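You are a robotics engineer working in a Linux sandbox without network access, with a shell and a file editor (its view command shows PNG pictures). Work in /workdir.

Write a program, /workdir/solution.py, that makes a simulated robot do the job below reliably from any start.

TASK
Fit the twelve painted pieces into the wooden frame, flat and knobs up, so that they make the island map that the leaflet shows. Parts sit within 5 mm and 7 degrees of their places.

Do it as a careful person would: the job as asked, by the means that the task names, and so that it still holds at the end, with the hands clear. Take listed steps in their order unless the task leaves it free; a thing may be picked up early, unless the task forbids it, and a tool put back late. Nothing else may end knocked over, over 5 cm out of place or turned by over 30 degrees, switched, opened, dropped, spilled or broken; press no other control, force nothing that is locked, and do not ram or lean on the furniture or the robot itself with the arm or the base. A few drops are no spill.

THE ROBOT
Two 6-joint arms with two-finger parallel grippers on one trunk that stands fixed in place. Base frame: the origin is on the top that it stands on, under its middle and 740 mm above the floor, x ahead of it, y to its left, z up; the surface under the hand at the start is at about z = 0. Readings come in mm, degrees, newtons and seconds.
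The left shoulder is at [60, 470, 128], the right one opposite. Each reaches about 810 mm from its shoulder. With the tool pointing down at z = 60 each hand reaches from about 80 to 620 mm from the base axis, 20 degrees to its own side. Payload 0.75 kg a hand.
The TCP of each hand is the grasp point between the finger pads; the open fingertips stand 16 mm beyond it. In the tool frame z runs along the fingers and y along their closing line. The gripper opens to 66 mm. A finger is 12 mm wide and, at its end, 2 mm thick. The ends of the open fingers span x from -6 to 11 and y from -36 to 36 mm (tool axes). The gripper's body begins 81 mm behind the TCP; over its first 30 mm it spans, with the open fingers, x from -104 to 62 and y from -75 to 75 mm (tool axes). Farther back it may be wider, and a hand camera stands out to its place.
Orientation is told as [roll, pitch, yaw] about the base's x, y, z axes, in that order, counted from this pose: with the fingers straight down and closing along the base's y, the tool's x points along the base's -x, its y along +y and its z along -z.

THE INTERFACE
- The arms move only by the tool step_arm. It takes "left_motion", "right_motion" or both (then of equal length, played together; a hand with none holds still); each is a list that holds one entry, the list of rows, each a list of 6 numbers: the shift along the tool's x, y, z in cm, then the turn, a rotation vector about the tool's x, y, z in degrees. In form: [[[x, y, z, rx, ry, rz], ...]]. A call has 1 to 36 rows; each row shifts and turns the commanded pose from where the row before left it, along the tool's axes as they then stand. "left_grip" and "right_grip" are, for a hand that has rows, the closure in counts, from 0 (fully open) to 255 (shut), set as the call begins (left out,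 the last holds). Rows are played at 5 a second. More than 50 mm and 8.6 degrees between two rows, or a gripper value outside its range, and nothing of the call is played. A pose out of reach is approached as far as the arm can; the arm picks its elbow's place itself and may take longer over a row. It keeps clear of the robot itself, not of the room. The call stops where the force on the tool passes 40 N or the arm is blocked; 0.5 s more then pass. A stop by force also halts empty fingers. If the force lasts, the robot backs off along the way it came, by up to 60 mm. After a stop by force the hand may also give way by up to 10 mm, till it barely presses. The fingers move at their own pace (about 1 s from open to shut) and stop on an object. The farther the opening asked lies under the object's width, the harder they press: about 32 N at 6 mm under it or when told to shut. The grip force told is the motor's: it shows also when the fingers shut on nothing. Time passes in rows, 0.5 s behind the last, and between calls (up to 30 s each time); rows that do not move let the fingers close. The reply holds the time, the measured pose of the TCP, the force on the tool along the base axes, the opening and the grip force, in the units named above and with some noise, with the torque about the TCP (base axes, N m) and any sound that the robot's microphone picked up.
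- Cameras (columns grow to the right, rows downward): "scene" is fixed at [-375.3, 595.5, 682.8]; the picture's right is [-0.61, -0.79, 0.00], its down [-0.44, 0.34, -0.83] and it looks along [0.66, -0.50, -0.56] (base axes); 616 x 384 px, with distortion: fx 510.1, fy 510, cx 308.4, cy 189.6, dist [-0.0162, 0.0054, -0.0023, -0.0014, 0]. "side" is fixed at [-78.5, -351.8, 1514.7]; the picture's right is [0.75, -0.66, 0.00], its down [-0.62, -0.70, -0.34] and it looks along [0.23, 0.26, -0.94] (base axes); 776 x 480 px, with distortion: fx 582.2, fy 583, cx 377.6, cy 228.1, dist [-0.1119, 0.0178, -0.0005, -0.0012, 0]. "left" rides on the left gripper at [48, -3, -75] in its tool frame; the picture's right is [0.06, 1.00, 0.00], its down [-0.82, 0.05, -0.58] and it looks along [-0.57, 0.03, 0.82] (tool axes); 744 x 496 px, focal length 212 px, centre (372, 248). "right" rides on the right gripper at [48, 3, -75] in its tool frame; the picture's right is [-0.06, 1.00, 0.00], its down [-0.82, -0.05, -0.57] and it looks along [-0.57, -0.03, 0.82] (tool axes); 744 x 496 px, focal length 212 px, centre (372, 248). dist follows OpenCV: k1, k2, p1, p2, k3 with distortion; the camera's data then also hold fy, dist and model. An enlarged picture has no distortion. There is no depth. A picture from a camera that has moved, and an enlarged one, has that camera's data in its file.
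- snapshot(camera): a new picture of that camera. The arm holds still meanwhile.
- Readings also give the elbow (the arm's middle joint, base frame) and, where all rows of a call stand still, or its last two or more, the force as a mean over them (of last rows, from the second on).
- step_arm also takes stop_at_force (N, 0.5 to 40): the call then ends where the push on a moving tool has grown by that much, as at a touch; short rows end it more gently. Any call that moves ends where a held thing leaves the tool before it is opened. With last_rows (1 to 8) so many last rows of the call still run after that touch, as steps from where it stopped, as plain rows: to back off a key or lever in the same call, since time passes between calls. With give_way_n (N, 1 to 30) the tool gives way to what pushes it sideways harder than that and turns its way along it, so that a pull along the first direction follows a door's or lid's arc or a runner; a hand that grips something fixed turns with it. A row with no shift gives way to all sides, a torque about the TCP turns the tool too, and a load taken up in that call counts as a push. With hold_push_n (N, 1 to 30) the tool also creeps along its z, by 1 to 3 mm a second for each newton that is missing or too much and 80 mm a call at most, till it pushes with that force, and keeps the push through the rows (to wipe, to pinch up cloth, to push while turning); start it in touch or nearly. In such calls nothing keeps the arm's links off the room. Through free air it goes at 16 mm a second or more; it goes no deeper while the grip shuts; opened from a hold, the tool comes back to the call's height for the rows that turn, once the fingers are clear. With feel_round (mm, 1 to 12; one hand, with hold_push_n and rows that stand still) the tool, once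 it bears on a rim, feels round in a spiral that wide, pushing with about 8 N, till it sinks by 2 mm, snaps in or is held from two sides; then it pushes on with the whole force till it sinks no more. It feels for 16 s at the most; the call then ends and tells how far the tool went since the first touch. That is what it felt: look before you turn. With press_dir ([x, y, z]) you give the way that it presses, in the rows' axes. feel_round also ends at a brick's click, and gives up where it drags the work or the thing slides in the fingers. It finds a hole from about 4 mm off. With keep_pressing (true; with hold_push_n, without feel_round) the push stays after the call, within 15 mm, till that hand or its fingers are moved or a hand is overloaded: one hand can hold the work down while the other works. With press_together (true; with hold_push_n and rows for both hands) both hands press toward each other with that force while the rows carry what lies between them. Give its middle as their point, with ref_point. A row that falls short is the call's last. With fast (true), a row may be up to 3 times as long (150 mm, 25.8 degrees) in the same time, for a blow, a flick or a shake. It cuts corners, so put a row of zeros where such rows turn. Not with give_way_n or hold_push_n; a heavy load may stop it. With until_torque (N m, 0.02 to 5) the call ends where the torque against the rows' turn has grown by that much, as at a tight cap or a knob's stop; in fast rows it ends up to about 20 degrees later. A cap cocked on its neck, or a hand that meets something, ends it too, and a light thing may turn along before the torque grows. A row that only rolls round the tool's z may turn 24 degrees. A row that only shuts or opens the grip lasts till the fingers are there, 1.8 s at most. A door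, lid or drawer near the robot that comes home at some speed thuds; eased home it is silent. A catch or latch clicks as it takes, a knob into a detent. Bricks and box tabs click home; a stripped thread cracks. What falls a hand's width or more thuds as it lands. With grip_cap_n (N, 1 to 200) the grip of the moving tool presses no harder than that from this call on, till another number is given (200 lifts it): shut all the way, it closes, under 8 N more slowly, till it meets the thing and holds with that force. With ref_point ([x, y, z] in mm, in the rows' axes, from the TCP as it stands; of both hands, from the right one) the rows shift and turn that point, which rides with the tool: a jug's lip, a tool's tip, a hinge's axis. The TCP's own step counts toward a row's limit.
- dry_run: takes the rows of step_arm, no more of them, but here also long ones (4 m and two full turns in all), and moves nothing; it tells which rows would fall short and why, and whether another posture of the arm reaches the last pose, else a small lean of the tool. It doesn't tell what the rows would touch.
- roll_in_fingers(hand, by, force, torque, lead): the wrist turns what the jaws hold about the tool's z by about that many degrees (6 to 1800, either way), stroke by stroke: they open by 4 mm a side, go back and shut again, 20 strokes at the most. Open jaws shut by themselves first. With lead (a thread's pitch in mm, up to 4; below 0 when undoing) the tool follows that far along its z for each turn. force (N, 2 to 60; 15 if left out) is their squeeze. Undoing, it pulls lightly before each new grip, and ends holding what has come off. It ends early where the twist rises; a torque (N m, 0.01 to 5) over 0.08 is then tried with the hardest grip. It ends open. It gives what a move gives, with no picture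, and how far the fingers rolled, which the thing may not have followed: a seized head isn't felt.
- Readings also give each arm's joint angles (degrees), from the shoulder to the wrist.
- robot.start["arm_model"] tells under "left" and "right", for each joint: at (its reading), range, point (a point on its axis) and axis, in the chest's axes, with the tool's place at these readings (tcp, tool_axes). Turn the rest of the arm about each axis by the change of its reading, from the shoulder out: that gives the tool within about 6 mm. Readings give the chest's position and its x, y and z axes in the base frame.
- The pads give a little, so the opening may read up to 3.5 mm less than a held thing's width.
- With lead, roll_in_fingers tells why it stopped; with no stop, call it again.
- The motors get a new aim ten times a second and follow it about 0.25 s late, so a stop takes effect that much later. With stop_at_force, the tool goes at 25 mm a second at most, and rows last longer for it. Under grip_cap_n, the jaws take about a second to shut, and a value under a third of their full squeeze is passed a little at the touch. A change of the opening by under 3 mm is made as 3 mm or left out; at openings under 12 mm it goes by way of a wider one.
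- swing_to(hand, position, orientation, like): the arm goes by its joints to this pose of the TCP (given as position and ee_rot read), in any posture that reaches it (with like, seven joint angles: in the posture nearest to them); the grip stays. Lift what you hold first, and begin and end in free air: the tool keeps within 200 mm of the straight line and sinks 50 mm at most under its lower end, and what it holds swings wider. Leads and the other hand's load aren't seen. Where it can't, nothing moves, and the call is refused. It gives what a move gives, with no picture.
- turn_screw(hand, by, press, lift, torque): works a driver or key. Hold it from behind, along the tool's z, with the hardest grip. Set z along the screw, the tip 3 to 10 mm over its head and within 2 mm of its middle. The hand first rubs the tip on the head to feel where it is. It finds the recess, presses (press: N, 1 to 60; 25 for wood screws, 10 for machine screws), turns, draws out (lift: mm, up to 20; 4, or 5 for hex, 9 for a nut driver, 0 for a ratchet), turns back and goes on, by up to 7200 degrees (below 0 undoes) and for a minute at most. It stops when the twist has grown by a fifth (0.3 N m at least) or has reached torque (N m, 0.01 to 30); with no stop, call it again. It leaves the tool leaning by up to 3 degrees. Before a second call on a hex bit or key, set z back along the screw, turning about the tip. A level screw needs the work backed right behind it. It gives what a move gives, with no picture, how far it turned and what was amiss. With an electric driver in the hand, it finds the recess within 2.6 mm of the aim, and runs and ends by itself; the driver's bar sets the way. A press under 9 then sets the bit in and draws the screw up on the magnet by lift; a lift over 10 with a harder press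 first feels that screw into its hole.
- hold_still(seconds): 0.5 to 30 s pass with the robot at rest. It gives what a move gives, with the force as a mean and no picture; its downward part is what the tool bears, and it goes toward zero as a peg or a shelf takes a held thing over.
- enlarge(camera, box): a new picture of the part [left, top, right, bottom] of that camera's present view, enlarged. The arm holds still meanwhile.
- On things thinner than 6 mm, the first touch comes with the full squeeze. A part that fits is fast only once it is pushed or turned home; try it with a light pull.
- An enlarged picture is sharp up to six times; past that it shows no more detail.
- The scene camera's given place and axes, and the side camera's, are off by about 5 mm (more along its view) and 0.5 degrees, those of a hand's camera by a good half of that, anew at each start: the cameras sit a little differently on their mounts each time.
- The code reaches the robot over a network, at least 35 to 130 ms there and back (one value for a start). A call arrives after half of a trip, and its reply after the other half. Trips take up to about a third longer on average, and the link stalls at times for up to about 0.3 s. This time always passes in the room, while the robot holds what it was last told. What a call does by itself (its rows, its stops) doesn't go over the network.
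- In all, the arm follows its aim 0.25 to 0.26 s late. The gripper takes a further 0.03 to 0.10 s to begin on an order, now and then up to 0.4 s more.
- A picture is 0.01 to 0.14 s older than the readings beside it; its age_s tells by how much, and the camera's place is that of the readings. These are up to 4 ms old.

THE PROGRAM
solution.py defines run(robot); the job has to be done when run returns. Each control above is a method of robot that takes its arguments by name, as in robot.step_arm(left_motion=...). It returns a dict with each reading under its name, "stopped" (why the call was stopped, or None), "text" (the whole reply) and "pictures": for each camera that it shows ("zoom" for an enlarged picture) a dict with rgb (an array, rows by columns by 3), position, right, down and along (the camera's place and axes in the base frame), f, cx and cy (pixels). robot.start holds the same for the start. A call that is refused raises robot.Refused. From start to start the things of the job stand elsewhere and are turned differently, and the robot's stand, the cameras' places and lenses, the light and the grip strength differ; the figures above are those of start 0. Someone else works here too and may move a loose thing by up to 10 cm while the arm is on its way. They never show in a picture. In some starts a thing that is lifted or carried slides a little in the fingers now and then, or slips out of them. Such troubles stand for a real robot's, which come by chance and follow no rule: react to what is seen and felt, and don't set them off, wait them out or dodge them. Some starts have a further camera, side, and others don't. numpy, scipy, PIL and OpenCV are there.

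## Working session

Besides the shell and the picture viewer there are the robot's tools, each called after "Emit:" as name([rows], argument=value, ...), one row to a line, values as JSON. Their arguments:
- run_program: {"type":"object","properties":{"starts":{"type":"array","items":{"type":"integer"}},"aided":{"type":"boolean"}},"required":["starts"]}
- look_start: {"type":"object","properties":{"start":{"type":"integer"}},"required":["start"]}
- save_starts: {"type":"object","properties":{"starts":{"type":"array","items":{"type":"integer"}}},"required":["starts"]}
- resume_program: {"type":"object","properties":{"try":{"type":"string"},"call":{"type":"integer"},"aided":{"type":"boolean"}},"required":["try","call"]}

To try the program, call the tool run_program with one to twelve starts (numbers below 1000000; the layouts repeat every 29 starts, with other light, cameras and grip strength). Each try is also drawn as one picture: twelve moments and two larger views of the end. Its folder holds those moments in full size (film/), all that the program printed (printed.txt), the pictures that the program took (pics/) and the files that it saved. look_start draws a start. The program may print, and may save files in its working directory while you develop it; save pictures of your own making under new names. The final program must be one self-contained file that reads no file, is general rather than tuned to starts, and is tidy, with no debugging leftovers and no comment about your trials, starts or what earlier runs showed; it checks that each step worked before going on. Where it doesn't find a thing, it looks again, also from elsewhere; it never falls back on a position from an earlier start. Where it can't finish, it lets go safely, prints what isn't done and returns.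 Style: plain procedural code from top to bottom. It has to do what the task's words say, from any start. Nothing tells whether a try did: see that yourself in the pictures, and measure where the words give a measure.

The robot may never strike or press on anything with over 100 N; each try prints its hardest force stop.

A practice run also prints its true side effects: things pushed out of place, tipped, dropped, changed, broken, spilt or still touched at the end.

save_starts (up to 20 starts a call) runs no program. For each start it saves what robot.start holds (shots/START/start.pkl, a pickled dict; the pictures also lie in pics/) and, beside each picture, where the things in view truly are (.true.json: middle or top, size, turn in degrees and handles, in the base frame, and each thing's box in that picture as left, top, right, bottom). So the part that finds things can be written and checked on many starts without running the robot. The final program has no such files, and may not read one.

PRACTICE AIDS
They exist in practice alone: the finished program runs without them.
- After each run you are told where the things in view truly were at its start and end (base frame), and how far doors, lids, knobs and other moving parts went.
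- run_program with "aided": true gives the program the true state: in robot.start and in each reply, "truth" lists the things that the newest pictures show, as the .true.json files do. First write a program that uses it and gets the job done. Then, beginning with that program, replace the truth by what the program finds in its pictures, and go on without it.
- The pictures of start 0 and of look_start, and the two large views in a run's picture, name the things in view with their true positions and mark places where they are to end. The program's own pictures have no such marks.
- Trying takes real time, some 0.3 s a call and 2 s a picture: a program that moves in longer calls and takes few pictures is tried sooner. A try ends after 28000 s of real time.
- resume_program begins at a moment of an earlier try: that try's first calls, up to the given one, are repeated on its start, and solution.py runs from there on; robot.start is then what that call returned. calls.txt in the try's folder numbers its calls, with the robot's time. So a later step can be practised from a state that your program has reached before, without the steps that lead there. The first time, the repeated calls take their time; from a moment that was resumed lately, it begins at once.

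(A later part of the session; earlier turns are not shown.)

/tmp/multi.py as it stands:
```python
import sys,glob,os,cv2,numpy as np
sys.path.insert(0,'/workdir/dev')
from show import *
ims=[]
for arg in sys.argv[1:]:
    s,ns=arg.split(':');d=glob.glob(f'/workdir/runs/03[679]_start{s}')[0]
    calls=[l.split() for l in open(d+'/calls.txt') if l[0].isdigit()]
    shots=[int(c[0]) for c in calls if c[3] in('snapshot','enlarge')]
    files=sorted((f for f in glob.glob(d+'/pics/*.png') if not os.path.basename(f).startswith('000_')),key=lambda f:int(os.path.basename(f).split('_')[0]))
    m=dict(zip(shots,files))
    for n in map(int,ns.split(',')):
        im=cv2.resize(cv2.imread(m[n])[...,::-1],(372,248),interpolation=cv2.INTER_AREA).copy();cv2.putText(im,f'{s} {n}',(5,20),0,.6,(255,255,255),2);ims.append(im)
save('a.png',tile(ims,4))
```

View /workdir/view/a.png

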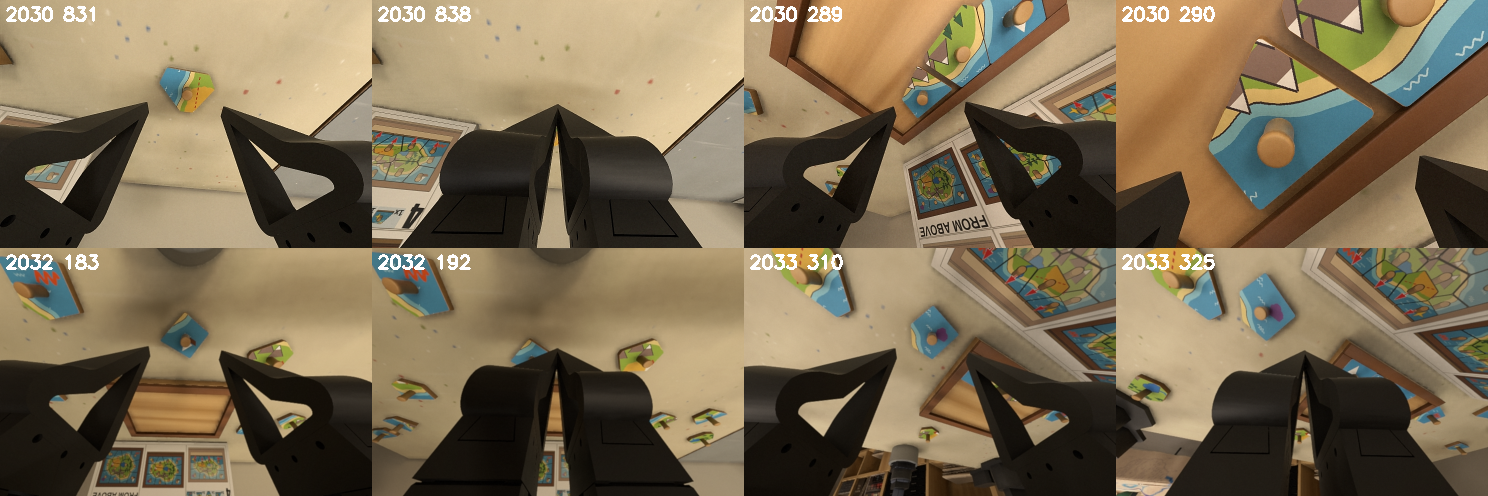

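```bash
cd /workdir && python3 /tmp/multi.py 2030:243,244,255,256,260,261,264,265,270,271,276,277; sed -n 243,292p runs/039_start2030/calls.txt | tr '\n' ';'; cat dev/pseudo.py; cat dev/tail.py; cat dev/build.py
```

```text
243 242.4 s snapshot;244 242.5 s enlarge;245 243.6 s step_arm;246 244.3 s step_arm;247 245.1 s step_arm;248 245.8 s step_arm;249 246.7 s step_arm;250 247.5 s step_arm;251 248.2 s step_arm;252 249.4 s step_arm;253 250.6 s step_arm;254 251.3 s step_arm;255 251.4 s snapshot;256 251.4 s enlarge;257 251.6 s dry_run;258 255.4 s step_arm;259 256.1 s step_arm;260 256.2 s snapshot;261 256.2 s enlarge;262 257.6 s step_arm;263 258.3 s step_arm;264 258.4 s snapshot;265 258.4 s enlarge;266 259.5 s step_arm;267 260.3 s step_arm;268 261.0 s step_arm;269 261.8 s step_arm;270 261.9 s snapshot;271 261.9 s enlarge;272 263.0 s step_arm;273 263.8 s step_arm;274 264.6 s step_arm;275 265.3 s step_arm;276 265.4 s snapshot;277 265.4 s enlarge;278 266.4 s step_arm;279 267.2 s step_arm;280 268.0 s step_arm;281 268.7 s step_arm;282 269.5 s step_arm;283 270.3 s step_arm;284 271.0 s step_arm;285 272.6 s step_arm;286 273.6 s step_arm;287 274.7 s step_arm;288 275.5 s step_arm;289 275.6 s snapshot;290 275.6 s enlarge;291 275.9 s dry_run;292 279.7 s step_arm;import sys,json;sys.path.insert(0,'/workdir/dev')
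from replay import *
from types import SimpleNamespace
np.set_printoptions(precision=2,suppress=True,linewidth=220)
m=load('runs/038_start2022/solution.py');replay('runs/038_start2022',418,m);job=m._JOB[0];job.robot=None
d='runs/037_start2022';calls=[l.split() for l in open(d+'/calls.txt') if l[0].isdigit()]
shots=[int(c[0]) for c in calls if c[3] in('snapshot','enlarge')]
files=sorted((f for f in glob.glob(d+'/pics/*.png') if not os.path.basename(f).startswith('000_')),key=lambda f:int(os.path.basename(f).split('_')[0]))
F=dict(zip(shots,files))
S={n:dict(json.load(open(f[:-4]+'.json')),rgb=cv2.imread(f)[...,::-1].copy(),side=f[:-4].split('_')[-1]) for n,f in F.items() if 200<n<530}
pickle.dump((job,S),open('/tmp/pseudo.pkl','wb'))


# ================= development only
import pickle as _pickle, time as _time, traceback as _tb, functools as _ft
np.set_printoptions(linewidth=200, suppress=True, precision=2)
_CALLS = []; _N = [0]; _T0 = _time.time(); _JOB = [None]; _VERB = []
def log(*a): _VERB.append(f'[{_N[0]} {_time.time()-_T0:.0f}s] ' + ' '.join(str(np.round(x, 2)) if isinstance(x, (float, np.ndarray)) else str(x) for x in a))
class _Rec:
    def __init__(s, robot): s._r = robot; s.start = robot.start; s.Refused = robot.Refused; _CALLS.append(('start', {}, _strip(robot.start)))
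    def __getattr__(s, name):
        def call(**kw):
            _N[0] += 1
            try: r = getattr(s._r, name)(**kw)
            except s.Refused as e: _CALLS.append((name, kw, str(e))); raise
            _CALLS.append((name, kw, _strip(r)))
            if name != 'dry_run' and (r.get('stopped') or 'reach' in r.get('text', '') or 'short' in r.get('text', '') or 'clear' in r.get('text', '') or 'sound' in r.get('text', '').lower()): log('TEXT', [l for l in r['text'].split('\n') if not l.startswith(('left_', 'right_', 'time', 'chest'))])
            return r
        return call
def _strip(r):
    r = dict(r); r['pictures'] = {k: {a: b for a, b in p.items() if a != 'rgb'} for k, p in r.get('pictures', {}).items()}; return r
def _wrap(name, after=None, before=None):
    f = globals()[name]
    def g(*a, **k):
        n = _N[0]
        if before: before(*a, **k)
        try: r = f(*a, **k)
        except Trouble as e: log(name, 'TROUBLE', e); raise
        if after: after(r, _N[0] - n, *a, **k)
        return r
    globals()[name] = g
def pp(T): return None if T is None else np.r_[T[:3, 3], heading(T), tilt(T)].round(2)
def ps(s): return None if s is None else (pp(s.pose), int(s.count), round(float(s.share), 2))
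_wrap('begin', lambda r, n, *a: _JOB.__setitem__(0, r))
_wrap('match_frame', lambda r, n, *a: log('match_frame', r[0], pp(r[1])))
_wrap('sight_frame', lambda r, n, *a: log('sight_frame', ps(r), r and np.sqrt(np.diag(r.covariance))))
_wrap('calibrate', lambda r, n, job, arm: log('calibrated', arm.side, job.errors.reshape(2, -1), pp(job.frame), arm.tint, '\n', np.array([untwist(inv(tool_pose(arm, j) @ arm.mount @ inv(c)) @ job.frame) for j, c, w in arm.sightings])))
_wrap('find_leaflet', lambda r, n, job, arm: log('leaflet', pp(job.leaflet @ shift(y=96.5))))
_wrap('candidates', lambda r, n, *a: log('cands', len(r)))
_wrap('in_reach', lambda r, n, job, arm, path: r or log('DRY', _CALLS[-1][2]['text'][:150]))
_wrap('find_again', lambda r, n, job, arm, piece, g: r or log('MOVED', piece.index, pp(piece.pose)))
_wrap('attempt', lambda r, n, *a: r or log('ATTEMPT FAILED'))
_wrap('fit_loose', lambda r, n, pics, piece, g: log('fit_loose', piece.index, pp(r)))
_wrap('settle', lambda r, n, job, arm, goal, slack, above, **k: log('settle', lined_up(arm, goal, slack, above), n, slack, miss_after_sink(arm, goal), tool_pose(arm)[2, 3] - goal[2, 3] - above))
_wrap('sink', lambda r, n, job, arm, z, *a: log('sink', n, r, _CALLS[-1][2].get(arm.side + '_force')))
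def _gr(g): return round(float(np.degrees(np.arctan2(-g[1, 0], -g[0, 0])))), round(float(np.degrees(np.arcsin(-g[2, 0]))))
_wrap('plan', lambda r, n, job, piece: log('=== plan', piece.index, r[0].side, _gr(r[1]), 'bend', round(joints_for(r[0], job.frame @ home_of(piece) @ r[1])[2]), pp(r[2])))
_wrap('fit_piece', lambda r, n, pics, piece, *a: log('  fit_piece', piece.index, ps(r)))
for _n in ('fit_in', 'put_down', 'review', 'take_stock', 'next_step'): _wrap(_n)
_wrap('fit_fallen', lambda r, n, pic, piece, m: log('fit_fallen', piece.index, len(m), ps(r)))
_wrap('survey', lambda r, n, job, *a: report(job))
_wrap('see_hold', lambda r, n, arm, pics: log('hold' if r else 'NOHOLD', arm.gap, untwist(arm.hold @ _G[0])))
_G = [None]
_wrap('pick', before=lambda job, arm, piece, grasp: _G.__setitem__(0, grasp))
_wrap('see_tray', lambda r, n, job, pics: log('tray', pp(r)))
def _off(piece, T): return np.r_[T[:2, 3] - piece.knob, T[2, 3] - FLOOR, heading(T), tilt(T)]
_wrap('see_work', lambda r, n, job, arm: log('piece in tray', _off(arm.piece, inv(r) @ tool_pose(arm) @ arm.hold)))
_wrap('entry_of', lambda r, n, job, piece: log('entry', _off(piece, r[0]), r[1]))
_wrap('dip_into_gap', lambda r, n, job, arm: log('dipped' if r is not None else 'CAUGHT', n))
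_wrap('lies_home', lambda r, n, piece, seat: log('lies_home', piece.index, r, _off(piece, seat), 'packed', piece.packing))
_wrap('inspect', lambda r, n, job, arm, piece: log('seats', [(p.index, _off(p, p.seat)[[0, 1, 3]].round(1).tolist()) for p in job.pieces if p.seat is not None]))
_wrap('learn_paint_marks', lambda r, n, pic, piece, b: log('paint marks', len(r), len(piece.edge_marks)))
def report(job):
    for p in job.pieces:
        if p.pose is not None: log(p.index, apply(p.pose, [*(p.outline.max(0) + p.outline.min(0)) / 2, 0]), heading(p.pose))
#EXTRA
_run = run
def run(robot):
    if 'left' not in robot.start.get('pictures', {}):
        robot.start = dict(robot.hold_still(seconds=1)); robot.start['pictures'] = {c: robot.snapshot(camera=c)['pictures'][c] for c in ('left', 'right')}
    try: _run(_Rec(robot))
    except Exception: log(_tb.format_exc()); print(_tb.format_exc()[-600:])
    finally:
        log('end', 'sim time', [c[2].get('time') for c in _CALLS if isinstance(c[2], dict) and 'time' in c[2]][-1])
        if type(robot).__name__ != 'Replay':
            _pickle.dump(_CALLS, open('calls.pkl', 'wb')); open('verbose.txt', 'w').write('\n'.join(_VERB) + '\n')
import sys,os
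os.chdir('/workdir')
s=''.join(open(f'dev/{n}.py').read() for n in('a_head','b_arm','c_see','d_find','e_job')).replace('@MAP@',open('dev/paint2.txt').read())
open('dev/clean.py','w').write(s)
if 'final' not in sys.argv:
    t=open('dev/tail.py').read().replace('#EXTRA',''.join(open(f'dev/{a}').read() for a in ['extra.py']+sys.argv[1:] if os.path.exists(f'dev/{a}')))
    s+=t
open('solution.py','w').write(s)
```

View /workdir/view/a.png

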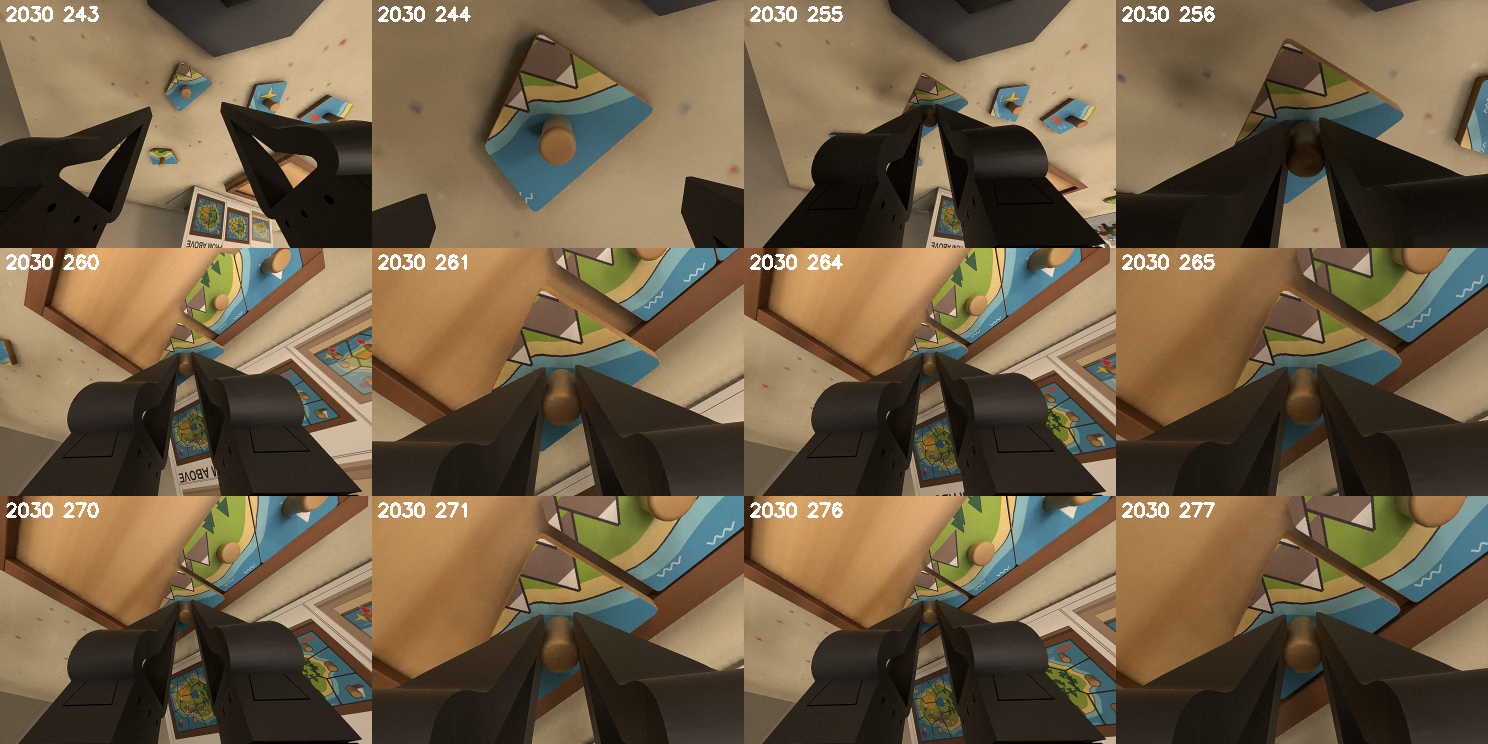

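```bash
cd /workdir && sed -n 420,1019p solution.py
```

```text
    spans = (np.linspace(low, high, int((high - low) // 30) + 2) for low, high in box)
    return list(product(*spans))


HAND_POINTS = np.concatenate([box_points(box) for box in HAND_BOXES])
FINGER_POINTS = np.array(list(product((-6, 11), (-36, 36), (-30, 16))))
JAW_POINTS = np.r_[FINGER_POINTS, box_points(HAND_BOXES[0])]


def leaflet_distance(job, points):
    x, y, z = apply(inv(job.leaflet), points).T
    lean = np.radians(LEAFLET_LEAN)
    faces = np.array([np.abs(x) - LEAFLET_HALF_WIDTH, z * np.sin(lean) - y * np.cos(lean)])
    return np.maximum(norm(np.maximum(faces, 0), axis=0), z - LEAFLET_HEIGHT)


def clearance(job, arm, tool):
    """How far the arm keeps from tall things, itself and its limits; MARGIN is enough."""
    joints, wrist = joints_for(arm, tool), apply(tool, (0, 0, -HAND))
    to_limits = min(REACH - norm(wrist - arm.shoulder),
                    np.min([joints - JOINT_RANGE[0], JOINT_RANGE[1] - joints]))
    upper_arm = apply(turned("ZY", (joints[0], -joints[1])), (1, 0, 0))
    hand, fingers = apply(tool, HAND_POINTS), apply(tool, FINGER_POINTS)
    forearm = np.linspace(wrist, arm.shoulder + UPPER_ARM * upper_arm, 8)
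    points = np.vstack([hand, fingers, forearm, apply(tool, (0, 0, 20))])
    radii = np.r_[np.zeros(len(hand) + len(fingers)), np.full(8, 45), 38 if arm.piece else 0]
    x, y, z = points.T
    near, jaws = hand - arm.shoulder, apply(tool, JAW_POINTS) - arm.shoulder
    gaps = [np.hypot(x, y) - np.where(z < 70, 45, 28) - radii,             # the pole
            job.wall - x - radii,
            hand[:, 2] - 35,                                               # knobs on the table
            np.maximum(norm(near[:, :2], axis=1) - 70, near[:, 2] - 40),   # the arm's own base
            np.maximum(norm(jaws[:, :2], axis=1) - 96, jaws[:, 2] - 40),
            norm(np.cross(near, upper_arm), axis=1) - 45]
    if job.leaflet is not None:
        gaps.append(leaflet_distance(job, points) - radii)
    return min(MARGIN + to_limits, *(gap.min() for gap in gaps))


def straight_path(arm, start, end):
    """Poses from start to end along a line; the tool turns the way that its joint allows."""
    ends = []
    for tool in (start, end):
        joints = joints_for(arm, tool)
        yaw = joints[0] - joints[5]
        ends.append(np.r_[tool[:3, 3], untwist(tool @ downward(yaw).T)[3:], yaw])
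    change = ends[1] - ends[0]
    count = int(max(norm(change[:3]) / 25, norm(change[3:]) / 6)) + 1
    return [shift(*at[:3]) @ twist(np.r_[0, 0, 0, at[3:6]]) @ downward(at[6])
            for at in np.linspace(*ends, count + 1)[1:]]


def clear_paths(job, arm, start, end):
    """Paths between two poses in free air: straight, or else by way of open ground."""
    margin = min(MARGIN, clearance(job, arm, start), clearance(job, arm, end)) - 3
    height = max(start[2, 3], end[2, 3])
    hubs = [np.array([x, y * arm.sign, height]) for x, y in
            ((200, 150), (260, 260), (340, 380), (460, 420), (140, 230), (300, 60))]
    known = {}

    def leg(a, b):
        key = (a.tobytes(), b.tobytes())
        if key not in known:
            path = straight_path(arm, a, b)
            clear = all(clearance(job, arm, tool) >= margin for tool in path[:-1])
            known[key] = path if clear else None
        return known[key]

    def length(stops):
        return sum(norm(a[:3, 3] - b[:3, 3]) + 30 for a, b in zip(stops, stops[1:]))

    firsts = [[]] + [[pose(start[:3, :3], hub)] for hub in hubs]
    lasts = [[]] + [[pose(end[:3, :3], hub)] for hub in hubs]
    for stops in sorted(([start, *a, *b, end] for a in firsts for b in lasts), key=length):
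        if all(leg(a, b) for a, b in zip(stops, stops[1:])):
            yield [tool for a, b in zip(stops, stops[1:]) for tool in leg(a, b)]


# ---------------------------------------------------------------- moving

def take_reading(arm, reply):
    arm.joints = inverse(arm, read_tool(reply, arm.side))
    arm.gap, arm.posture = reply[arm.side + "_finger_gap"], reply[arm.side + "_joint angles"]


def take_command(job, arm):
    """Command the pose at which the tool stands, so that rows count from a known pose."""
    command = forward(arm, arm.joints)
    angles = Rotation.from_matrix((command @ downward(0).T)[:3, :3]).as_euler("xyz", True)
    usual = np.multiply(arm.posture, (1, 1, 0, 1, 0, 0, 0)) + (0, 0, 0, 0, 0, 90, 0)
    take_reading(arm, job.robot.swing_to(hand=arm.side, position=command[:3, 3].tolist(),
                                         orientation=angles.tolist(), like=usual.tolist()))
    arm.command, arm.halted = command, False


def rows_through(commands):
    return [(untwist(inv(a) @ b) / (10, 10, 10, 1, 1, 1)).tolist()
            for a, b in zip(commands, commands[1:])]


def play(job, arm, commands, grip=None):
    """Send commanded poses as rows, splitting those that are too long."""
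    steps = [arm.command]
    for command in commands:
        start, change = steps[-1], untwist(inv(steps[-1]) @ command)
        count = int(max(norm(change[:3]) / 48, norm(change[3:]) / 8.4)) + 1
        steps += [start @ twist(change * (step + 1) / count) for step in range(count)]
    for first in range(0, len(steps) - 1, 36):
        part = steps[first:first + 37]
        order = {arm.side + "_motion": [rows_through(part)]}
        if grip is not None:
            order[arm.side + "_grip"] = grip
        reply = job.robot.step_arm(**order)
        take_reading(arm, reply)
        arm.command = part[-1]
        if reply["stopped"] or "out of reach" in reply["text"]:
            arm.command, arm.halted = read_tool(reply, arm.side), True
            raise Trouble(f"the {arm.side} arm fell short ({reply['stopped'] or 'out of reach'})")


def rest(job, arm, grip=None):
    play(job, arm, [arm.command], grip)


def commands_for(arm, path):
    """The poses to command so that the joints follow this path of readings."""
    commands = []
    for joints, ways in zip(path, np.sign(np.diff([arm.joints, *path], axis=0))):
        out = norm(forward(arm, joints)[:2, 3] - arm.shoulder[:2])
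        lead = (1, out) @ (SAG + ways * FRICTION) + arm.extra_lead
        commands.append(forward(arm, joints + lead))
    return commands


def follow(job, arm, path, grip=None):
    play(job, arm, commands_for(arm, [joints_for(arm, tool) for tool in path]), grip)


def in_reach(job, arm, path):
    """Whether the robot says that it could follow this path."""
    commands = commands_for(arm, [joints_for(arm, tool) for tool in path])
    some = commands[::-(len(commands) // 36 + 1)][::-1]
    reply = job.robot.dry_run(**{arm.side + "_motion": [rows_through([arm.command, *some])]})
    return "fall short" not in reply["text"]


def route(job, arm, goal, beyond=()):
    """A clear path to the goal that the robot can follow, as well as the poses beyond it."""
    for path in islice(clear_paths(job, arm, tool_pose(arm), goal), 4):
        if in_reach(job, arm, [*path, *beyond]):
            return path
    return None


def travel(job, arm, goal, grip=None):
    path = route(job, arm, goal)
    if path is None:
        raise Trouble(f"no clear way for the {arm.side} arm")
    follow(job, arm, path, grip)


def move_straight(job, arm, goal, grip=None):
    follow(job, arm, straight_path(arm, tool_pose(arm), goal), grip)


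def nudge(job, arm, change):
    """A small move of some joints, which also shows how far their commands have to lead."""
    wanted = arm.joints + change
    play(job, arm, commands_for(arm, [wanted]))
    short = np.clip(wanted - arm.joints, -0.4, 0.4)
    arm.extra_lead = np.clip(arm.extra_lead + 0.5 * short, -0.7, 0.7)


def miss_of(goal, tool):
    """Shift of the fingertips and turn, in base axes, that would take a tool pose to the goal."""
    return np.r_[apply(goal, (0, 0, 20)) - apply(tool, (0, 0, 20)), untwist(goal @ inv(tool))[3:]]


def jacobian(arm):
    tool = tool_pose(arm)
    return np.column_stack([100 * miss_of(tool_pose(arm, arm.joints + step), tool)
                            for step in np.eye(6) / 100])


def miss_after_sink(arm, goal):
    """What would be left of the miss if the shoulder alone took the tool to the goal's height."""
    miss, slope = miss_of(goal, tool_pose(arm)), jacobian(arm)[:, 1]
    return miss - slope * miss[2] / slope[2]


def lined_up(arm, goal, slack, above):
    miss, height = miss_after_sink(arm, goal), tool_pose(arm)[2, 3] - goal[2, 3]
    return (norm(miss[:2]) < slack and abs(miss[5]) < slack and norm(miss[3:5]) < 0.7 + slack
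            and -2 < height - above < 4)


def settle(job, arm, goal, slack, above, tries=25):
    """Bring the tool to where a sink by the shoulder alone, of about `above`, ends within
    `slack` of the goal. Waist, elbow and spin do the fine work, as they stick the least."""
    for _ in range(tries):
        if lined_up(arm, goal, slack, above):
            break
        slopes, miss = jacobian(arm), miss_after_sink(arm, goal)
        height = goal[2, 3] + above - tool_pose(arm)[2, 3]
        change, working, met = np.zeros(6), [0, 1, 2, 5], [0, 1, 2, 5]
        change[working] = np.linalg.solve(slopes[met][:, working], miss[met])
        if norm((miss - slopes @ change)[3:5]) > 0.9:
            change = np.linalg.solve(slopes, miss)
        change[1] += height / slopes[2, 1]
        effects = np.abs(change) * np.maximum(norm(slopes[:2], axis=0), np.abs(slopes[5]))
        needless = effects < 0.45 * slack
        needless[1] = -3 < change[1] * slopes[2, 1] < 1.2
        nudge(job, arm, np.where(needless, 0, change))


def sink(job, arm, z, slack=0.8):
    """Lower the tool to this height by the shoulder alone; returns how far it stays above."""
    extra_lead = arm.extra_lead
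    for _ in range(4):
        above = tool_pose(arm)[2, 3] - z
        if above < slack:
            break
        nudge(job, arm, -np.eye(6)[1] * above / jacobian(arm)[2, 1])
    arm.extra_lead = extra_lead
    return tool_pose(arm)[2, 3] - z


def park(job, arm):
    tool = tool_pose(arm)
    goal = shift(310, 440 * arm.sign, 215) @ downward(-10 * arm.sign)
    if norm(goal[:3, 3] - tool[:3, 3]) > 30:
        travel(job, arm, goal)


def turn_to(job, arm):
    """Give this arm the middle of the table."""
    for other in job.arms:
        if other is not arm:
            park(job, other)


def take_view(job, arm, target, distance, yaw, pitches=(0, 15, 30, 45)):
    """Bring the camera to where it sees the target clear of the fingers, as near to this yaw
    as there is room for; returns whether it got there."""
    turn_to(job, arm)
    target_in_tool = arm.mount[:3, 3] + distance * np.array([-0.1, 0, 0.995])
    options = sorted(product(range(-180, 180, 15), pitches), key=lambda o: abs(o[0]) + 2.7 * o[1])
    views = (shift(*target) @ downward(yaw + turn, pitch) @ shift(*-target_in_tool)
             for turn, pitch in options)
    roomy = (view for view in views if view[2, 3] > 85 and clearance(job, arm, view) > MARGIN + 8)
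    for view in islice(roomy, 4):
        path = route(job, arm, view)
        if path is not None:
            follow(job, arm, path, WIDE)
            return True
    return False


# ---------------------------------------------------------------- pictures

def project(picture, points):
    local = apply(inv(picture.camera), points)
    return local[..., :2] / np.maximum(local[..., 2:], 1.0) * picture.focal + picture.centre


def blank_out(picture, corners):
    cv2.fillPoly(picture.rgb, [np.round(corners).astype(np.int32)], (np.nan,) * 3)


def take_picture(job, arm, box=None):
    """A picture from the hand, with the table's colour as 1 and the fingers blanked out."""
    if box is None:
        reply = job.robot.snapshot(camera=arm.side)
    else:
        reply = job.robot.enlarge(camera=arm.side, box=[int(edge) for edge in box])
    shot = next(iter(reply["pictures"].values()))
    tool, half = tool_pose(arm), arm.gap / 2
    picture = SimpleNamespace(
        raw=shot["rgb"], rgb=(shot["rgb"] / arm.tint).astype(np.float32), camera=tool @ arm.mount,
        focal=shot["f"], centre=np.array([shot["cx"], shot["cy"]]) - 0.5)
    inner = half - 2 if arm.piece is None else 0
    finger = np.array([(-140, inner), (9.5, inner), (9.5, half + 3), (-13, 2.2 * half + 58),
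                       (-13, 3000), (-3000, 3000)])
    fingers = raised(np.r_[finger, finger[::-1] * (1, -1)], FINGERTIP[2])
    blank_out(picture, project(picture, apply(tool, fingers)))
    return picture


def close_up(job, arm, whole, point=None):
    """An enlarged picture of a piece at this point, or else of the view's middle."""
    middle, half = np.array([372, 150]), 110
    if point is not None:
        middle = project(whole, point)
        half = np.clip(52 * whole.focal / apply(inv(whole.camera), point)[2], 42, 110)
    half = np.array([1.5 * half, half])
    middle = np.clip(middle, half, np.array(whole.rgb.shape[1::-1]) - half)
    return take_picture(job, arm, np.r_[middle - half, middle + half])


def look(job, arm, close_to=None):
    """The whole view and a close-up, of a piece with this pose if one is given."""
    rest(job, arm)
    whole = take_picture(job, arm)
    return [whole, close_up(job, arm, whole, None if close_to is None else close_to[:3, 3])]


def sample(picture, points):
    """The colours at a two-dimensional array of points; NaN where they are out of sight."""
    return cv2.remap(picture.rgb, project(picture, points).astype(np.float32), None,
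                     cv2.INTER_LINEAR, borderValue=(np.nan,) * 3)


def colour_layers(picture, plane, points):
    """Two hues, the shade against the surroundings, and their sum of squares, over a grid."""
    colours = np.mean([sample(picture, apply(plane, raised(points + corner, 0)))
                       for corner in rectangle(CELL / 4)], axis=0)
    red, green, blue = np.moveaxis(np.log(colours + 0.04), -1, 0)
    seen = np.isfinite(green).astype(np.float32)
    around = cv2.blur(np.nan_to_num(green), (25, 25)) / (cv2.blur(seen, (25, 25)) + 1e-6)
    layers = np.nan_to_num([red - green, blue - green, np.clip(green - around, -0.5, 0.5) / 2])
    return np.dstack([*layers, (layers ** 2).sum(axis=0)]).astype(np.float32)


def best_match(layers, points, patterns):
    """Score and pose on the plane of the best of these patterns, which are keyed by yaw."""
    best = (-np.inf, None)
    for yaw, pattern in patterns.items():
        _, score, _, (column, row) = cv2.minMaxLoc(cv2.matchTemplate(layers, pattern, cv2.TM_CCORR))
        if score > best[0]:
            x, y = points[row + pattern.shape[0] // 2, column + pattern.shape[1] // 2]
            best = (score, planar(x, y, yaw))
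    return best


def at_robot(points):
    """Whether points lie so near the pole or an arm's base that it may hide them."""
    return np.any([norm(points[..., :2] - foot, axis=-1) < radius for foot, radius in FEET], axis=0)


def edge_offsets(picture, marks, body, reach):
    """For each mark: how far along its normal the picture shows the edge, whether the mark is
    in sight, whether an edge was found, and a pixel's size there."""
    points, normals = marks[:, :3], marks[:, 3:6]
    pixel = np.maximum(apply(inv(picture.camera) @ body, points)[:, 2], 1) / picture.focal
    spacing = np.maximum(reach / 8, pixel / 2)
    steps = spacing[:, None] * np.arange(-11, 12)
    colours = sample(picture, apply(body, points[:, None] + steps[..., None] * normals[:, None]))
    profile = (colours * marks[:, None, 6:9]).sum(-1) / (colours.mean(axis=(1, 2))[:, None] + 0.05)
    eye = apply(inv(body), picture.camera[:3, 3])
    walled = (marks[:, 9] > 0) & (((eye - points) * normals).sum(-1) > 0)
    in_sight = np.isfinite(profile).all(axis=1) & ~walled
    fall = -gaussian_filter1d(np.nan_to_num(profile), 1.5, axis=1, order=1, mode="nearest")
    rows, peak = np.arange(len(marks)), fall[:, 3:-3].argmax(axis=1) + 3
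    before, at, after = (fall[rows, peak + step] for step in (-1, 0, 1))
    found = in_sight & (at > 0.012) & (at >= before) & (at >= after)
    in_sight &= found | ~at_robot(apply(body, points))
    between = 0.5 * (before - after) / np.minimum(before - 2 * at + after, -1e-9)
    return steps[rows, peak] + np.clip(between, -1, 1) * spacing, in_sight, found, pixel


def fit(pictures, marks, body, spread, reaches):
    """Refine a body's pose until its marks lie on edges, searching less far in each round.
    `spread` is how far the first guess may be off in each of the body's six freedoms."""
    guess, prior = body, np.diag(1 / np.maximum(spread, 1e-3) ** 2.0)
    for reach in reaches:
        slopes, offsets, weights, in_sight = [], [], [], 0
        for picture in pictures:
            offset, seen, found, pixel = edge_offsets(picture, marks, body, reach)
            points, normals = marks[found, :3], marks[found, 3:6]
            rays = points - apply(inv(body), picture.camera[:3, 3])
            pulls = normals - np.outer((normals * rays).sum(-1) / rays[:, 2], (0, 0, 1))
            slopes.append(np.c_[pulls, np.radians(np.cross(points, pulls))])
            offsets.append(offset[found])
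            weights.append(1 / (0.5 + (2 * pixel[found]) ** 2))
            in_sight += seen.sum()
        slopes, offsets, weights = map(np.concatenate, (slopes, offsets, weights))
        change, drift = np.zeros(6), untwist(inv(guess) @ body)
        for _ in range(6):
            trust = weights / (1 + ((offsets - slopes @ change) / (reach / 3)) ** 2) ** 2
            information = (slopes.T * trust) @ slopes + prior
            change = np.linalg.solve(information, (slopes.T * trust) @ offsets - prior @ drift)
        body = body @ twist(change)
    agreeing = np.sum(np.abs(offsets - slopes @ change) < 0.4)
    return SimpleNamespace(pose=body, covariance=inv(information), count=agreeing,
                           share=agreeing / max(in_sight, 1))


def agrees(seen, share, count=40):
    """Whether a fit has this share of the marks in sight on edges, and enough of them."""
    return seen.share > share and seen.count > count


def learn_paint_marks(picture, piece, body):
    """Marks on the sharp edges within a piece's painting, from a close picture of it."""
    step = 0.25
    points = grid(*[np.arange(-45, 45, step)] * 2)
    top = apply(body, raised(points, THICKNESS))
    colours = sample(picture, top)
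    eye = apply(inv(body), picture.camera[:3, 3])
    knob_top = -eye[:2] * 20 / (eye[2] - 28)
    usable = (outside_by(piece.outline, points) < -2.5) & ~at_robot(top)
    for part in np.linspace(0, 1, 5):
        usable &= norm(points - part * knob_top, axis=-1) > 10.5
    usable &= cv2.erode(np.isfinite(colours[..., 0]).astype(np.uint8), np.ones((15, 15))) > 0
    colours = cv2.GaussianBlur(np.nan_to_num(colours), (0, 0), 1.2)
    slopes = np.stack(np.gradient(colours, axis=(1, 0)), axis=-1)
    slopes /= colours.mean(axis=-1)[..., None, None] + 0.05
    strength = norm(slopes, axis=(2, 3))
    peaks = [strength >= cv2.dilate(strength, np.ones(shape)) for shape in ((1, 5), (5, 1))]
    crest = usable & (strength > 0.04) & np.any(peaks, axis=0)
    _, spaced = np.unique(np.floor(points[crest]), axis=0, return_index=True)
    contrasts, _, normals = np.linalg.svd(slopes[crest][spaced])
    marks = make_marks(points[crest][spaced], THICKNESS, normals[:, 0], -contrasts[..., 0])
    offsets, _, found, _ = edge_offsets(picture, marks, body, 0.7)
    marks[:, :3] += offsets[:, None] * marks[:, 3:6]
    return marks[found & (np.abs(offsets) < 0.3)]


# ---------------------------------------------------------------- the frame and the calibration

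def measure_tint(job, arm):
    """The table's colour in this camera, from the table below the parked hand."""
    picture = take_picture(job, arm)
    table = raised(grid(np.arange(190, 380, 4), np.arange(200, 520, 4) * arm.sign), 0)
    arm.tint = arm.tint * np.nanmedian(sample(picture, table), axis=(0, 1))


def match_frame(picture):
    points = grid(np.arange(-60, 680, CELL), np.arange(-450, 450, CELL))
    layers = colour_layers(picture, shift(z=RIM_TOP), points)
    return best_match(layers, points, {yaw: frame_pattern(yaw) for yaw in range(-120, -59, 3)})


def sight_frame(pictures, guess):
    """The frame's pose from its rim alone and a rough guess, or None."""
    seen = fit(pictures, rim_marks(), guess, np.array([30, 30, 20, 5, 5, 5]), (14, 9, 5, 2.5, 1.2))
    return seen if agrees(seen, 0.6, 150) else None


def find_frame(job, arm):
    """Search the table for the frame; its rough place goes to job.frame."""
    for x, y, distance in ((290, 50, 400), (290, -20, 420), (200, 30, 380), (380, 60, 380)):
        target = (x, y * arm.sign, RIM_TOP)
        if not take_view(job, arm, target, distance, -90 * arm.sign, (15, 30)):
            continue
        pictures = look(job, arm)
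        seen = sight_frame(pictures, match_frame(pictures[0])[1])
        if seen:
            job.frame = levelled(seen.pose, 0)
            return pictures, seen
    raise Trouble(f"the {arm.side} hand does not see the frame")


def find_fingertips(arm, pictures):
    """The directions in which the camera sees the corners of the open fingers."""
    picture, rays = pictures[0], []
    bright = np.max([cv2.blur(each.raw / arm.tint, (3, 3)).mean(axis=-1) for each in pictures], 0)
    for side in (-1, 1):
        corner = apply(inv(arm.given_mount), FINGERTIP * (1, side, 1))
        half = int(0.11 * picture.focal)
        first = (corner[:2] / corner[2] * picture.focal + picture.centre - half).astype(int)
        window = bright[first[1]:first[1] + 2 * half, first[0]:first[0] + 2 * half]
        rows, columns = np.nonzero(window < np.percentile(window, (3, 70)).mean())
        tip = np.argmax(-0.83 * rows - 0.55 * side * columns)
        rays.append((first + (columns[tip], rows[tip]) - picture.centre) / picture.focal)
    arm.fingertips = np.array(rays)


def add_sighting(job, arm, picture, seen):
    """Refit both arms' joint offsets and camera mounts to all sightings of the frame."""
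    covariance = seen.covariance + np.diag([0.3, 0.3, 0.3, 0.1, 0.1, 0.1]) ** 2
    arm.sightings.append((arm.joints, inv(seen.pose) @ picture.camera,
                          inv(np.linalg.cholesky(covariance))))
    spread = np.repeat([2.5, 2.5, 2.0, 3.5, 0.4], 3)

    def residuals(unknowns):
        job.frame, found = planar(*unknowns[-3:]), []
        for each, errors in zip(job.arms, unknowns[:-3].reshape(2, -1)):
            each.joint_error, each.base_error = errors[:6], errors[6:9]
            each.mount = each.given_mount @ twist(errors[9:])
            found.append(errors / spread)
            for joints, camera, weight in each.sightings:
                frame = tool_pose(each, joints) @ each.mount @ inv(camera)
                found.append(weight @ untwist(inv(frame) @ job.frame))
            if each.fingertips is not None:
                tips = apply(inv(each.mount), FINGERTIP * [(1, -1, 1), (1, 1, 1)])
                found.append((tips[:, :2] / tips[:, 2:] - each.fingertips).ravel() / 0.004)
        return np.concatenate(found)

    first = np.r_[job.errors, job.frame[:2, 3], heading(job.frame)]
    best = least_squares(residuals, first, loss="soft_l1", f_scale=2, max_nfev=20).x
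    job.errors = best[:-3]
    residuals(best)


def calibrate(job, arm):
    """Look at the frame in several postures, to learn where the hand and its camera truly are."""
    pictures, seen = find_frame(job, arm)
    add_sighting(job, arm, pictures[0], seen)
    job.wall, job.leaflet = job.frame[0, 3] + WALL_BEHIND_FRAME, job.frame @ shift(y=115)
    close_ups = [pictures[1]]
    for x, y, distance, yaw in ((60, 0, 250, 0), (85, -55, 170, 120), (85, 55, 160, 200),
                                (20, -60, 190, -110), (10, 60, 170, -40), (70, -50, 150, 40)):
        target = apply(job.frame, (-x * arm.sign, y, RIM_TOP))
        if not take_view(job, arm, target, distance, -yaw * arm.sign):
            continue
        pictures = look(job, arm)
        close_ups.append(pictures[1])
        find_fingertips(arm, close_ups)
        seen = sight_frame(pictures, job.frame)
        if seen:
            add_sighting(job, arm, pictures[0], seen)
    if len(arm.sightings) < 4:
        raise Trouble(f"the {arm.side} hand saw too little of the frame")


def find_leaflet(job, arm):
    """Find the leaflet by its pictures of the map, so as to keep clear of it."""
    pattern, points = {0: leaflet_pattern()}, centred_grid(380, 66) + (0, 69)
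    for aside, distance in ((30, 330), (110, 380), (-40, 380)):
        target = apply(job.frame, (-aside * arm.sign, 190, 60))
        if not take_view(job, arm, target, distance, heading(job.frame) + 90, (30, 45)):
            continue
        rest(job, arm)
        picture, found = take_picture(job, arm), []
        for behind, yaw in product(range(104, 220, 4), range(-10, 11, 2)):
            foot = job.frame @ planar(0, behind, yaw)
            layers = colour_layers(picture, foot @ turned("X", 90 - LEAFLET_LEAN), points)
            score, place = best_match(layers, points, pattern)
            found.append((score, foot @ shift(place[0, 3])))
        score, foot = max(found, key=lambda each: each[0])
        if score > 0.25:
            job.leaflet = foot
            return
    raise Trouble("the leaflet is not in sight")


# ---------------------------------------------------------------- finding pieces

LEANS = [turned("ZXZ", (way, lean, -way))
         for lean, step in ((0, 360), (20, 60), (38, 36)) for way in range(0, 360, step)]
LEANING_SPREAD = np.array([8, 8, 14, 15, 15, 10])


def ground_at(job, point):
    """The height at which a piece would lie here."""
    outside = outside_by(rectangle(FRAME_HALF), apply(inv(job.frame), point)[:2])
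    return FLOOR if outside < 0 else 0.0


def fit_piece(pictures, piece, guesses, spread, reach):
    """The best fit of a piece from some guesses, one of which should be within `reach`."""
    starts = list(guesses)
    for guess, marks in product(guesses, (piece.edge_marks, all_marks(piece))):
        starts.append(fit(pictures, marks, guess, spread, reach * np.array([1, 0.7, 0.45])).pose)
    return max((fit(pictures, all_marks(piece), start, spread, (1.6, 1.0, 0.7))
                for start in starts), key=lambda each: each.count)


def fit_loose(picture, piece, guess):
    """The pose of a piece that lies about, level with the guess if the picture allows it."""
    seen = fit_piece([picture], piece, [guess], np.array([8, 8, 1.5, 0.5, 0.5, 10]), 6)
    if not agrees(seen, 0.88):
        leaning = fit_piece([picture], piece, [guess], LEANING_SPREAD, 6)
        if agrees(leaning, max(0.8, seen.share + 0.05)):
            if tilt(leaning.pose) > 4.5 or not agrees(seen, 0.76):
                seen = leaning
    return seen.pose if agrees(seen, 0.76) else None


def fit_fallen(picture, piece, middles):
    """The best fit of a piece that may lean any way, with its top near one of these points."""
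    points, matches = centred_grid(75, 75), []
    for middle, lean in product(middles, LEANS):
        plane = shift(*middle) @ lean
        score, place = best_match(colour_layers(picture, plane, points), points, piece.patterns)
        matches.append((-score, plane @ place @ shift(z=-THICKNESS)))
    guesses = [guess for _, guess in by_cost(matches)[:5]]
    return fit_piece([picture], piece, guesses, LEANING_SPREAD, 6)


def identify(job, picture, near):
    """Tell which loose piece a close picture shows near this point, and note its pose."""
    ground, points = ground_at(job, near), centred_grid(75, 75) + near[:2]
    layers = colour_layers(picture, shift(z=ground + THICKNESS), points)
    matches = [(*best_match(layers, points, piece.patterns), piece)
               for piece in job.pieces if piece.seat is None]
    _, place, piece = max(matches, key=lambda each: each[0])
    seen = fit_loose(picture, piece, shift(z=ground) @ place)
    if seen is not None:
        piece.pose = seen


def candidates(job, picture):
    """The points at which a picture shows something like a missing piece, the likeliest first."""
    points = grid(np.arange(-170, job.wall + 60, CELL), np.arange(-780, 780, CELL))
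    layers = colour_layers(picture, shift(z=THICKNESS), points)
    eye = picture.camera[:3, 3]
    painted = (layers[..., 0] < -0.12) & (layers[..., 3] > 0.1)
    painted &= norm(points - eye[:2], axis=-1) < 1.6 * eye[2]
```

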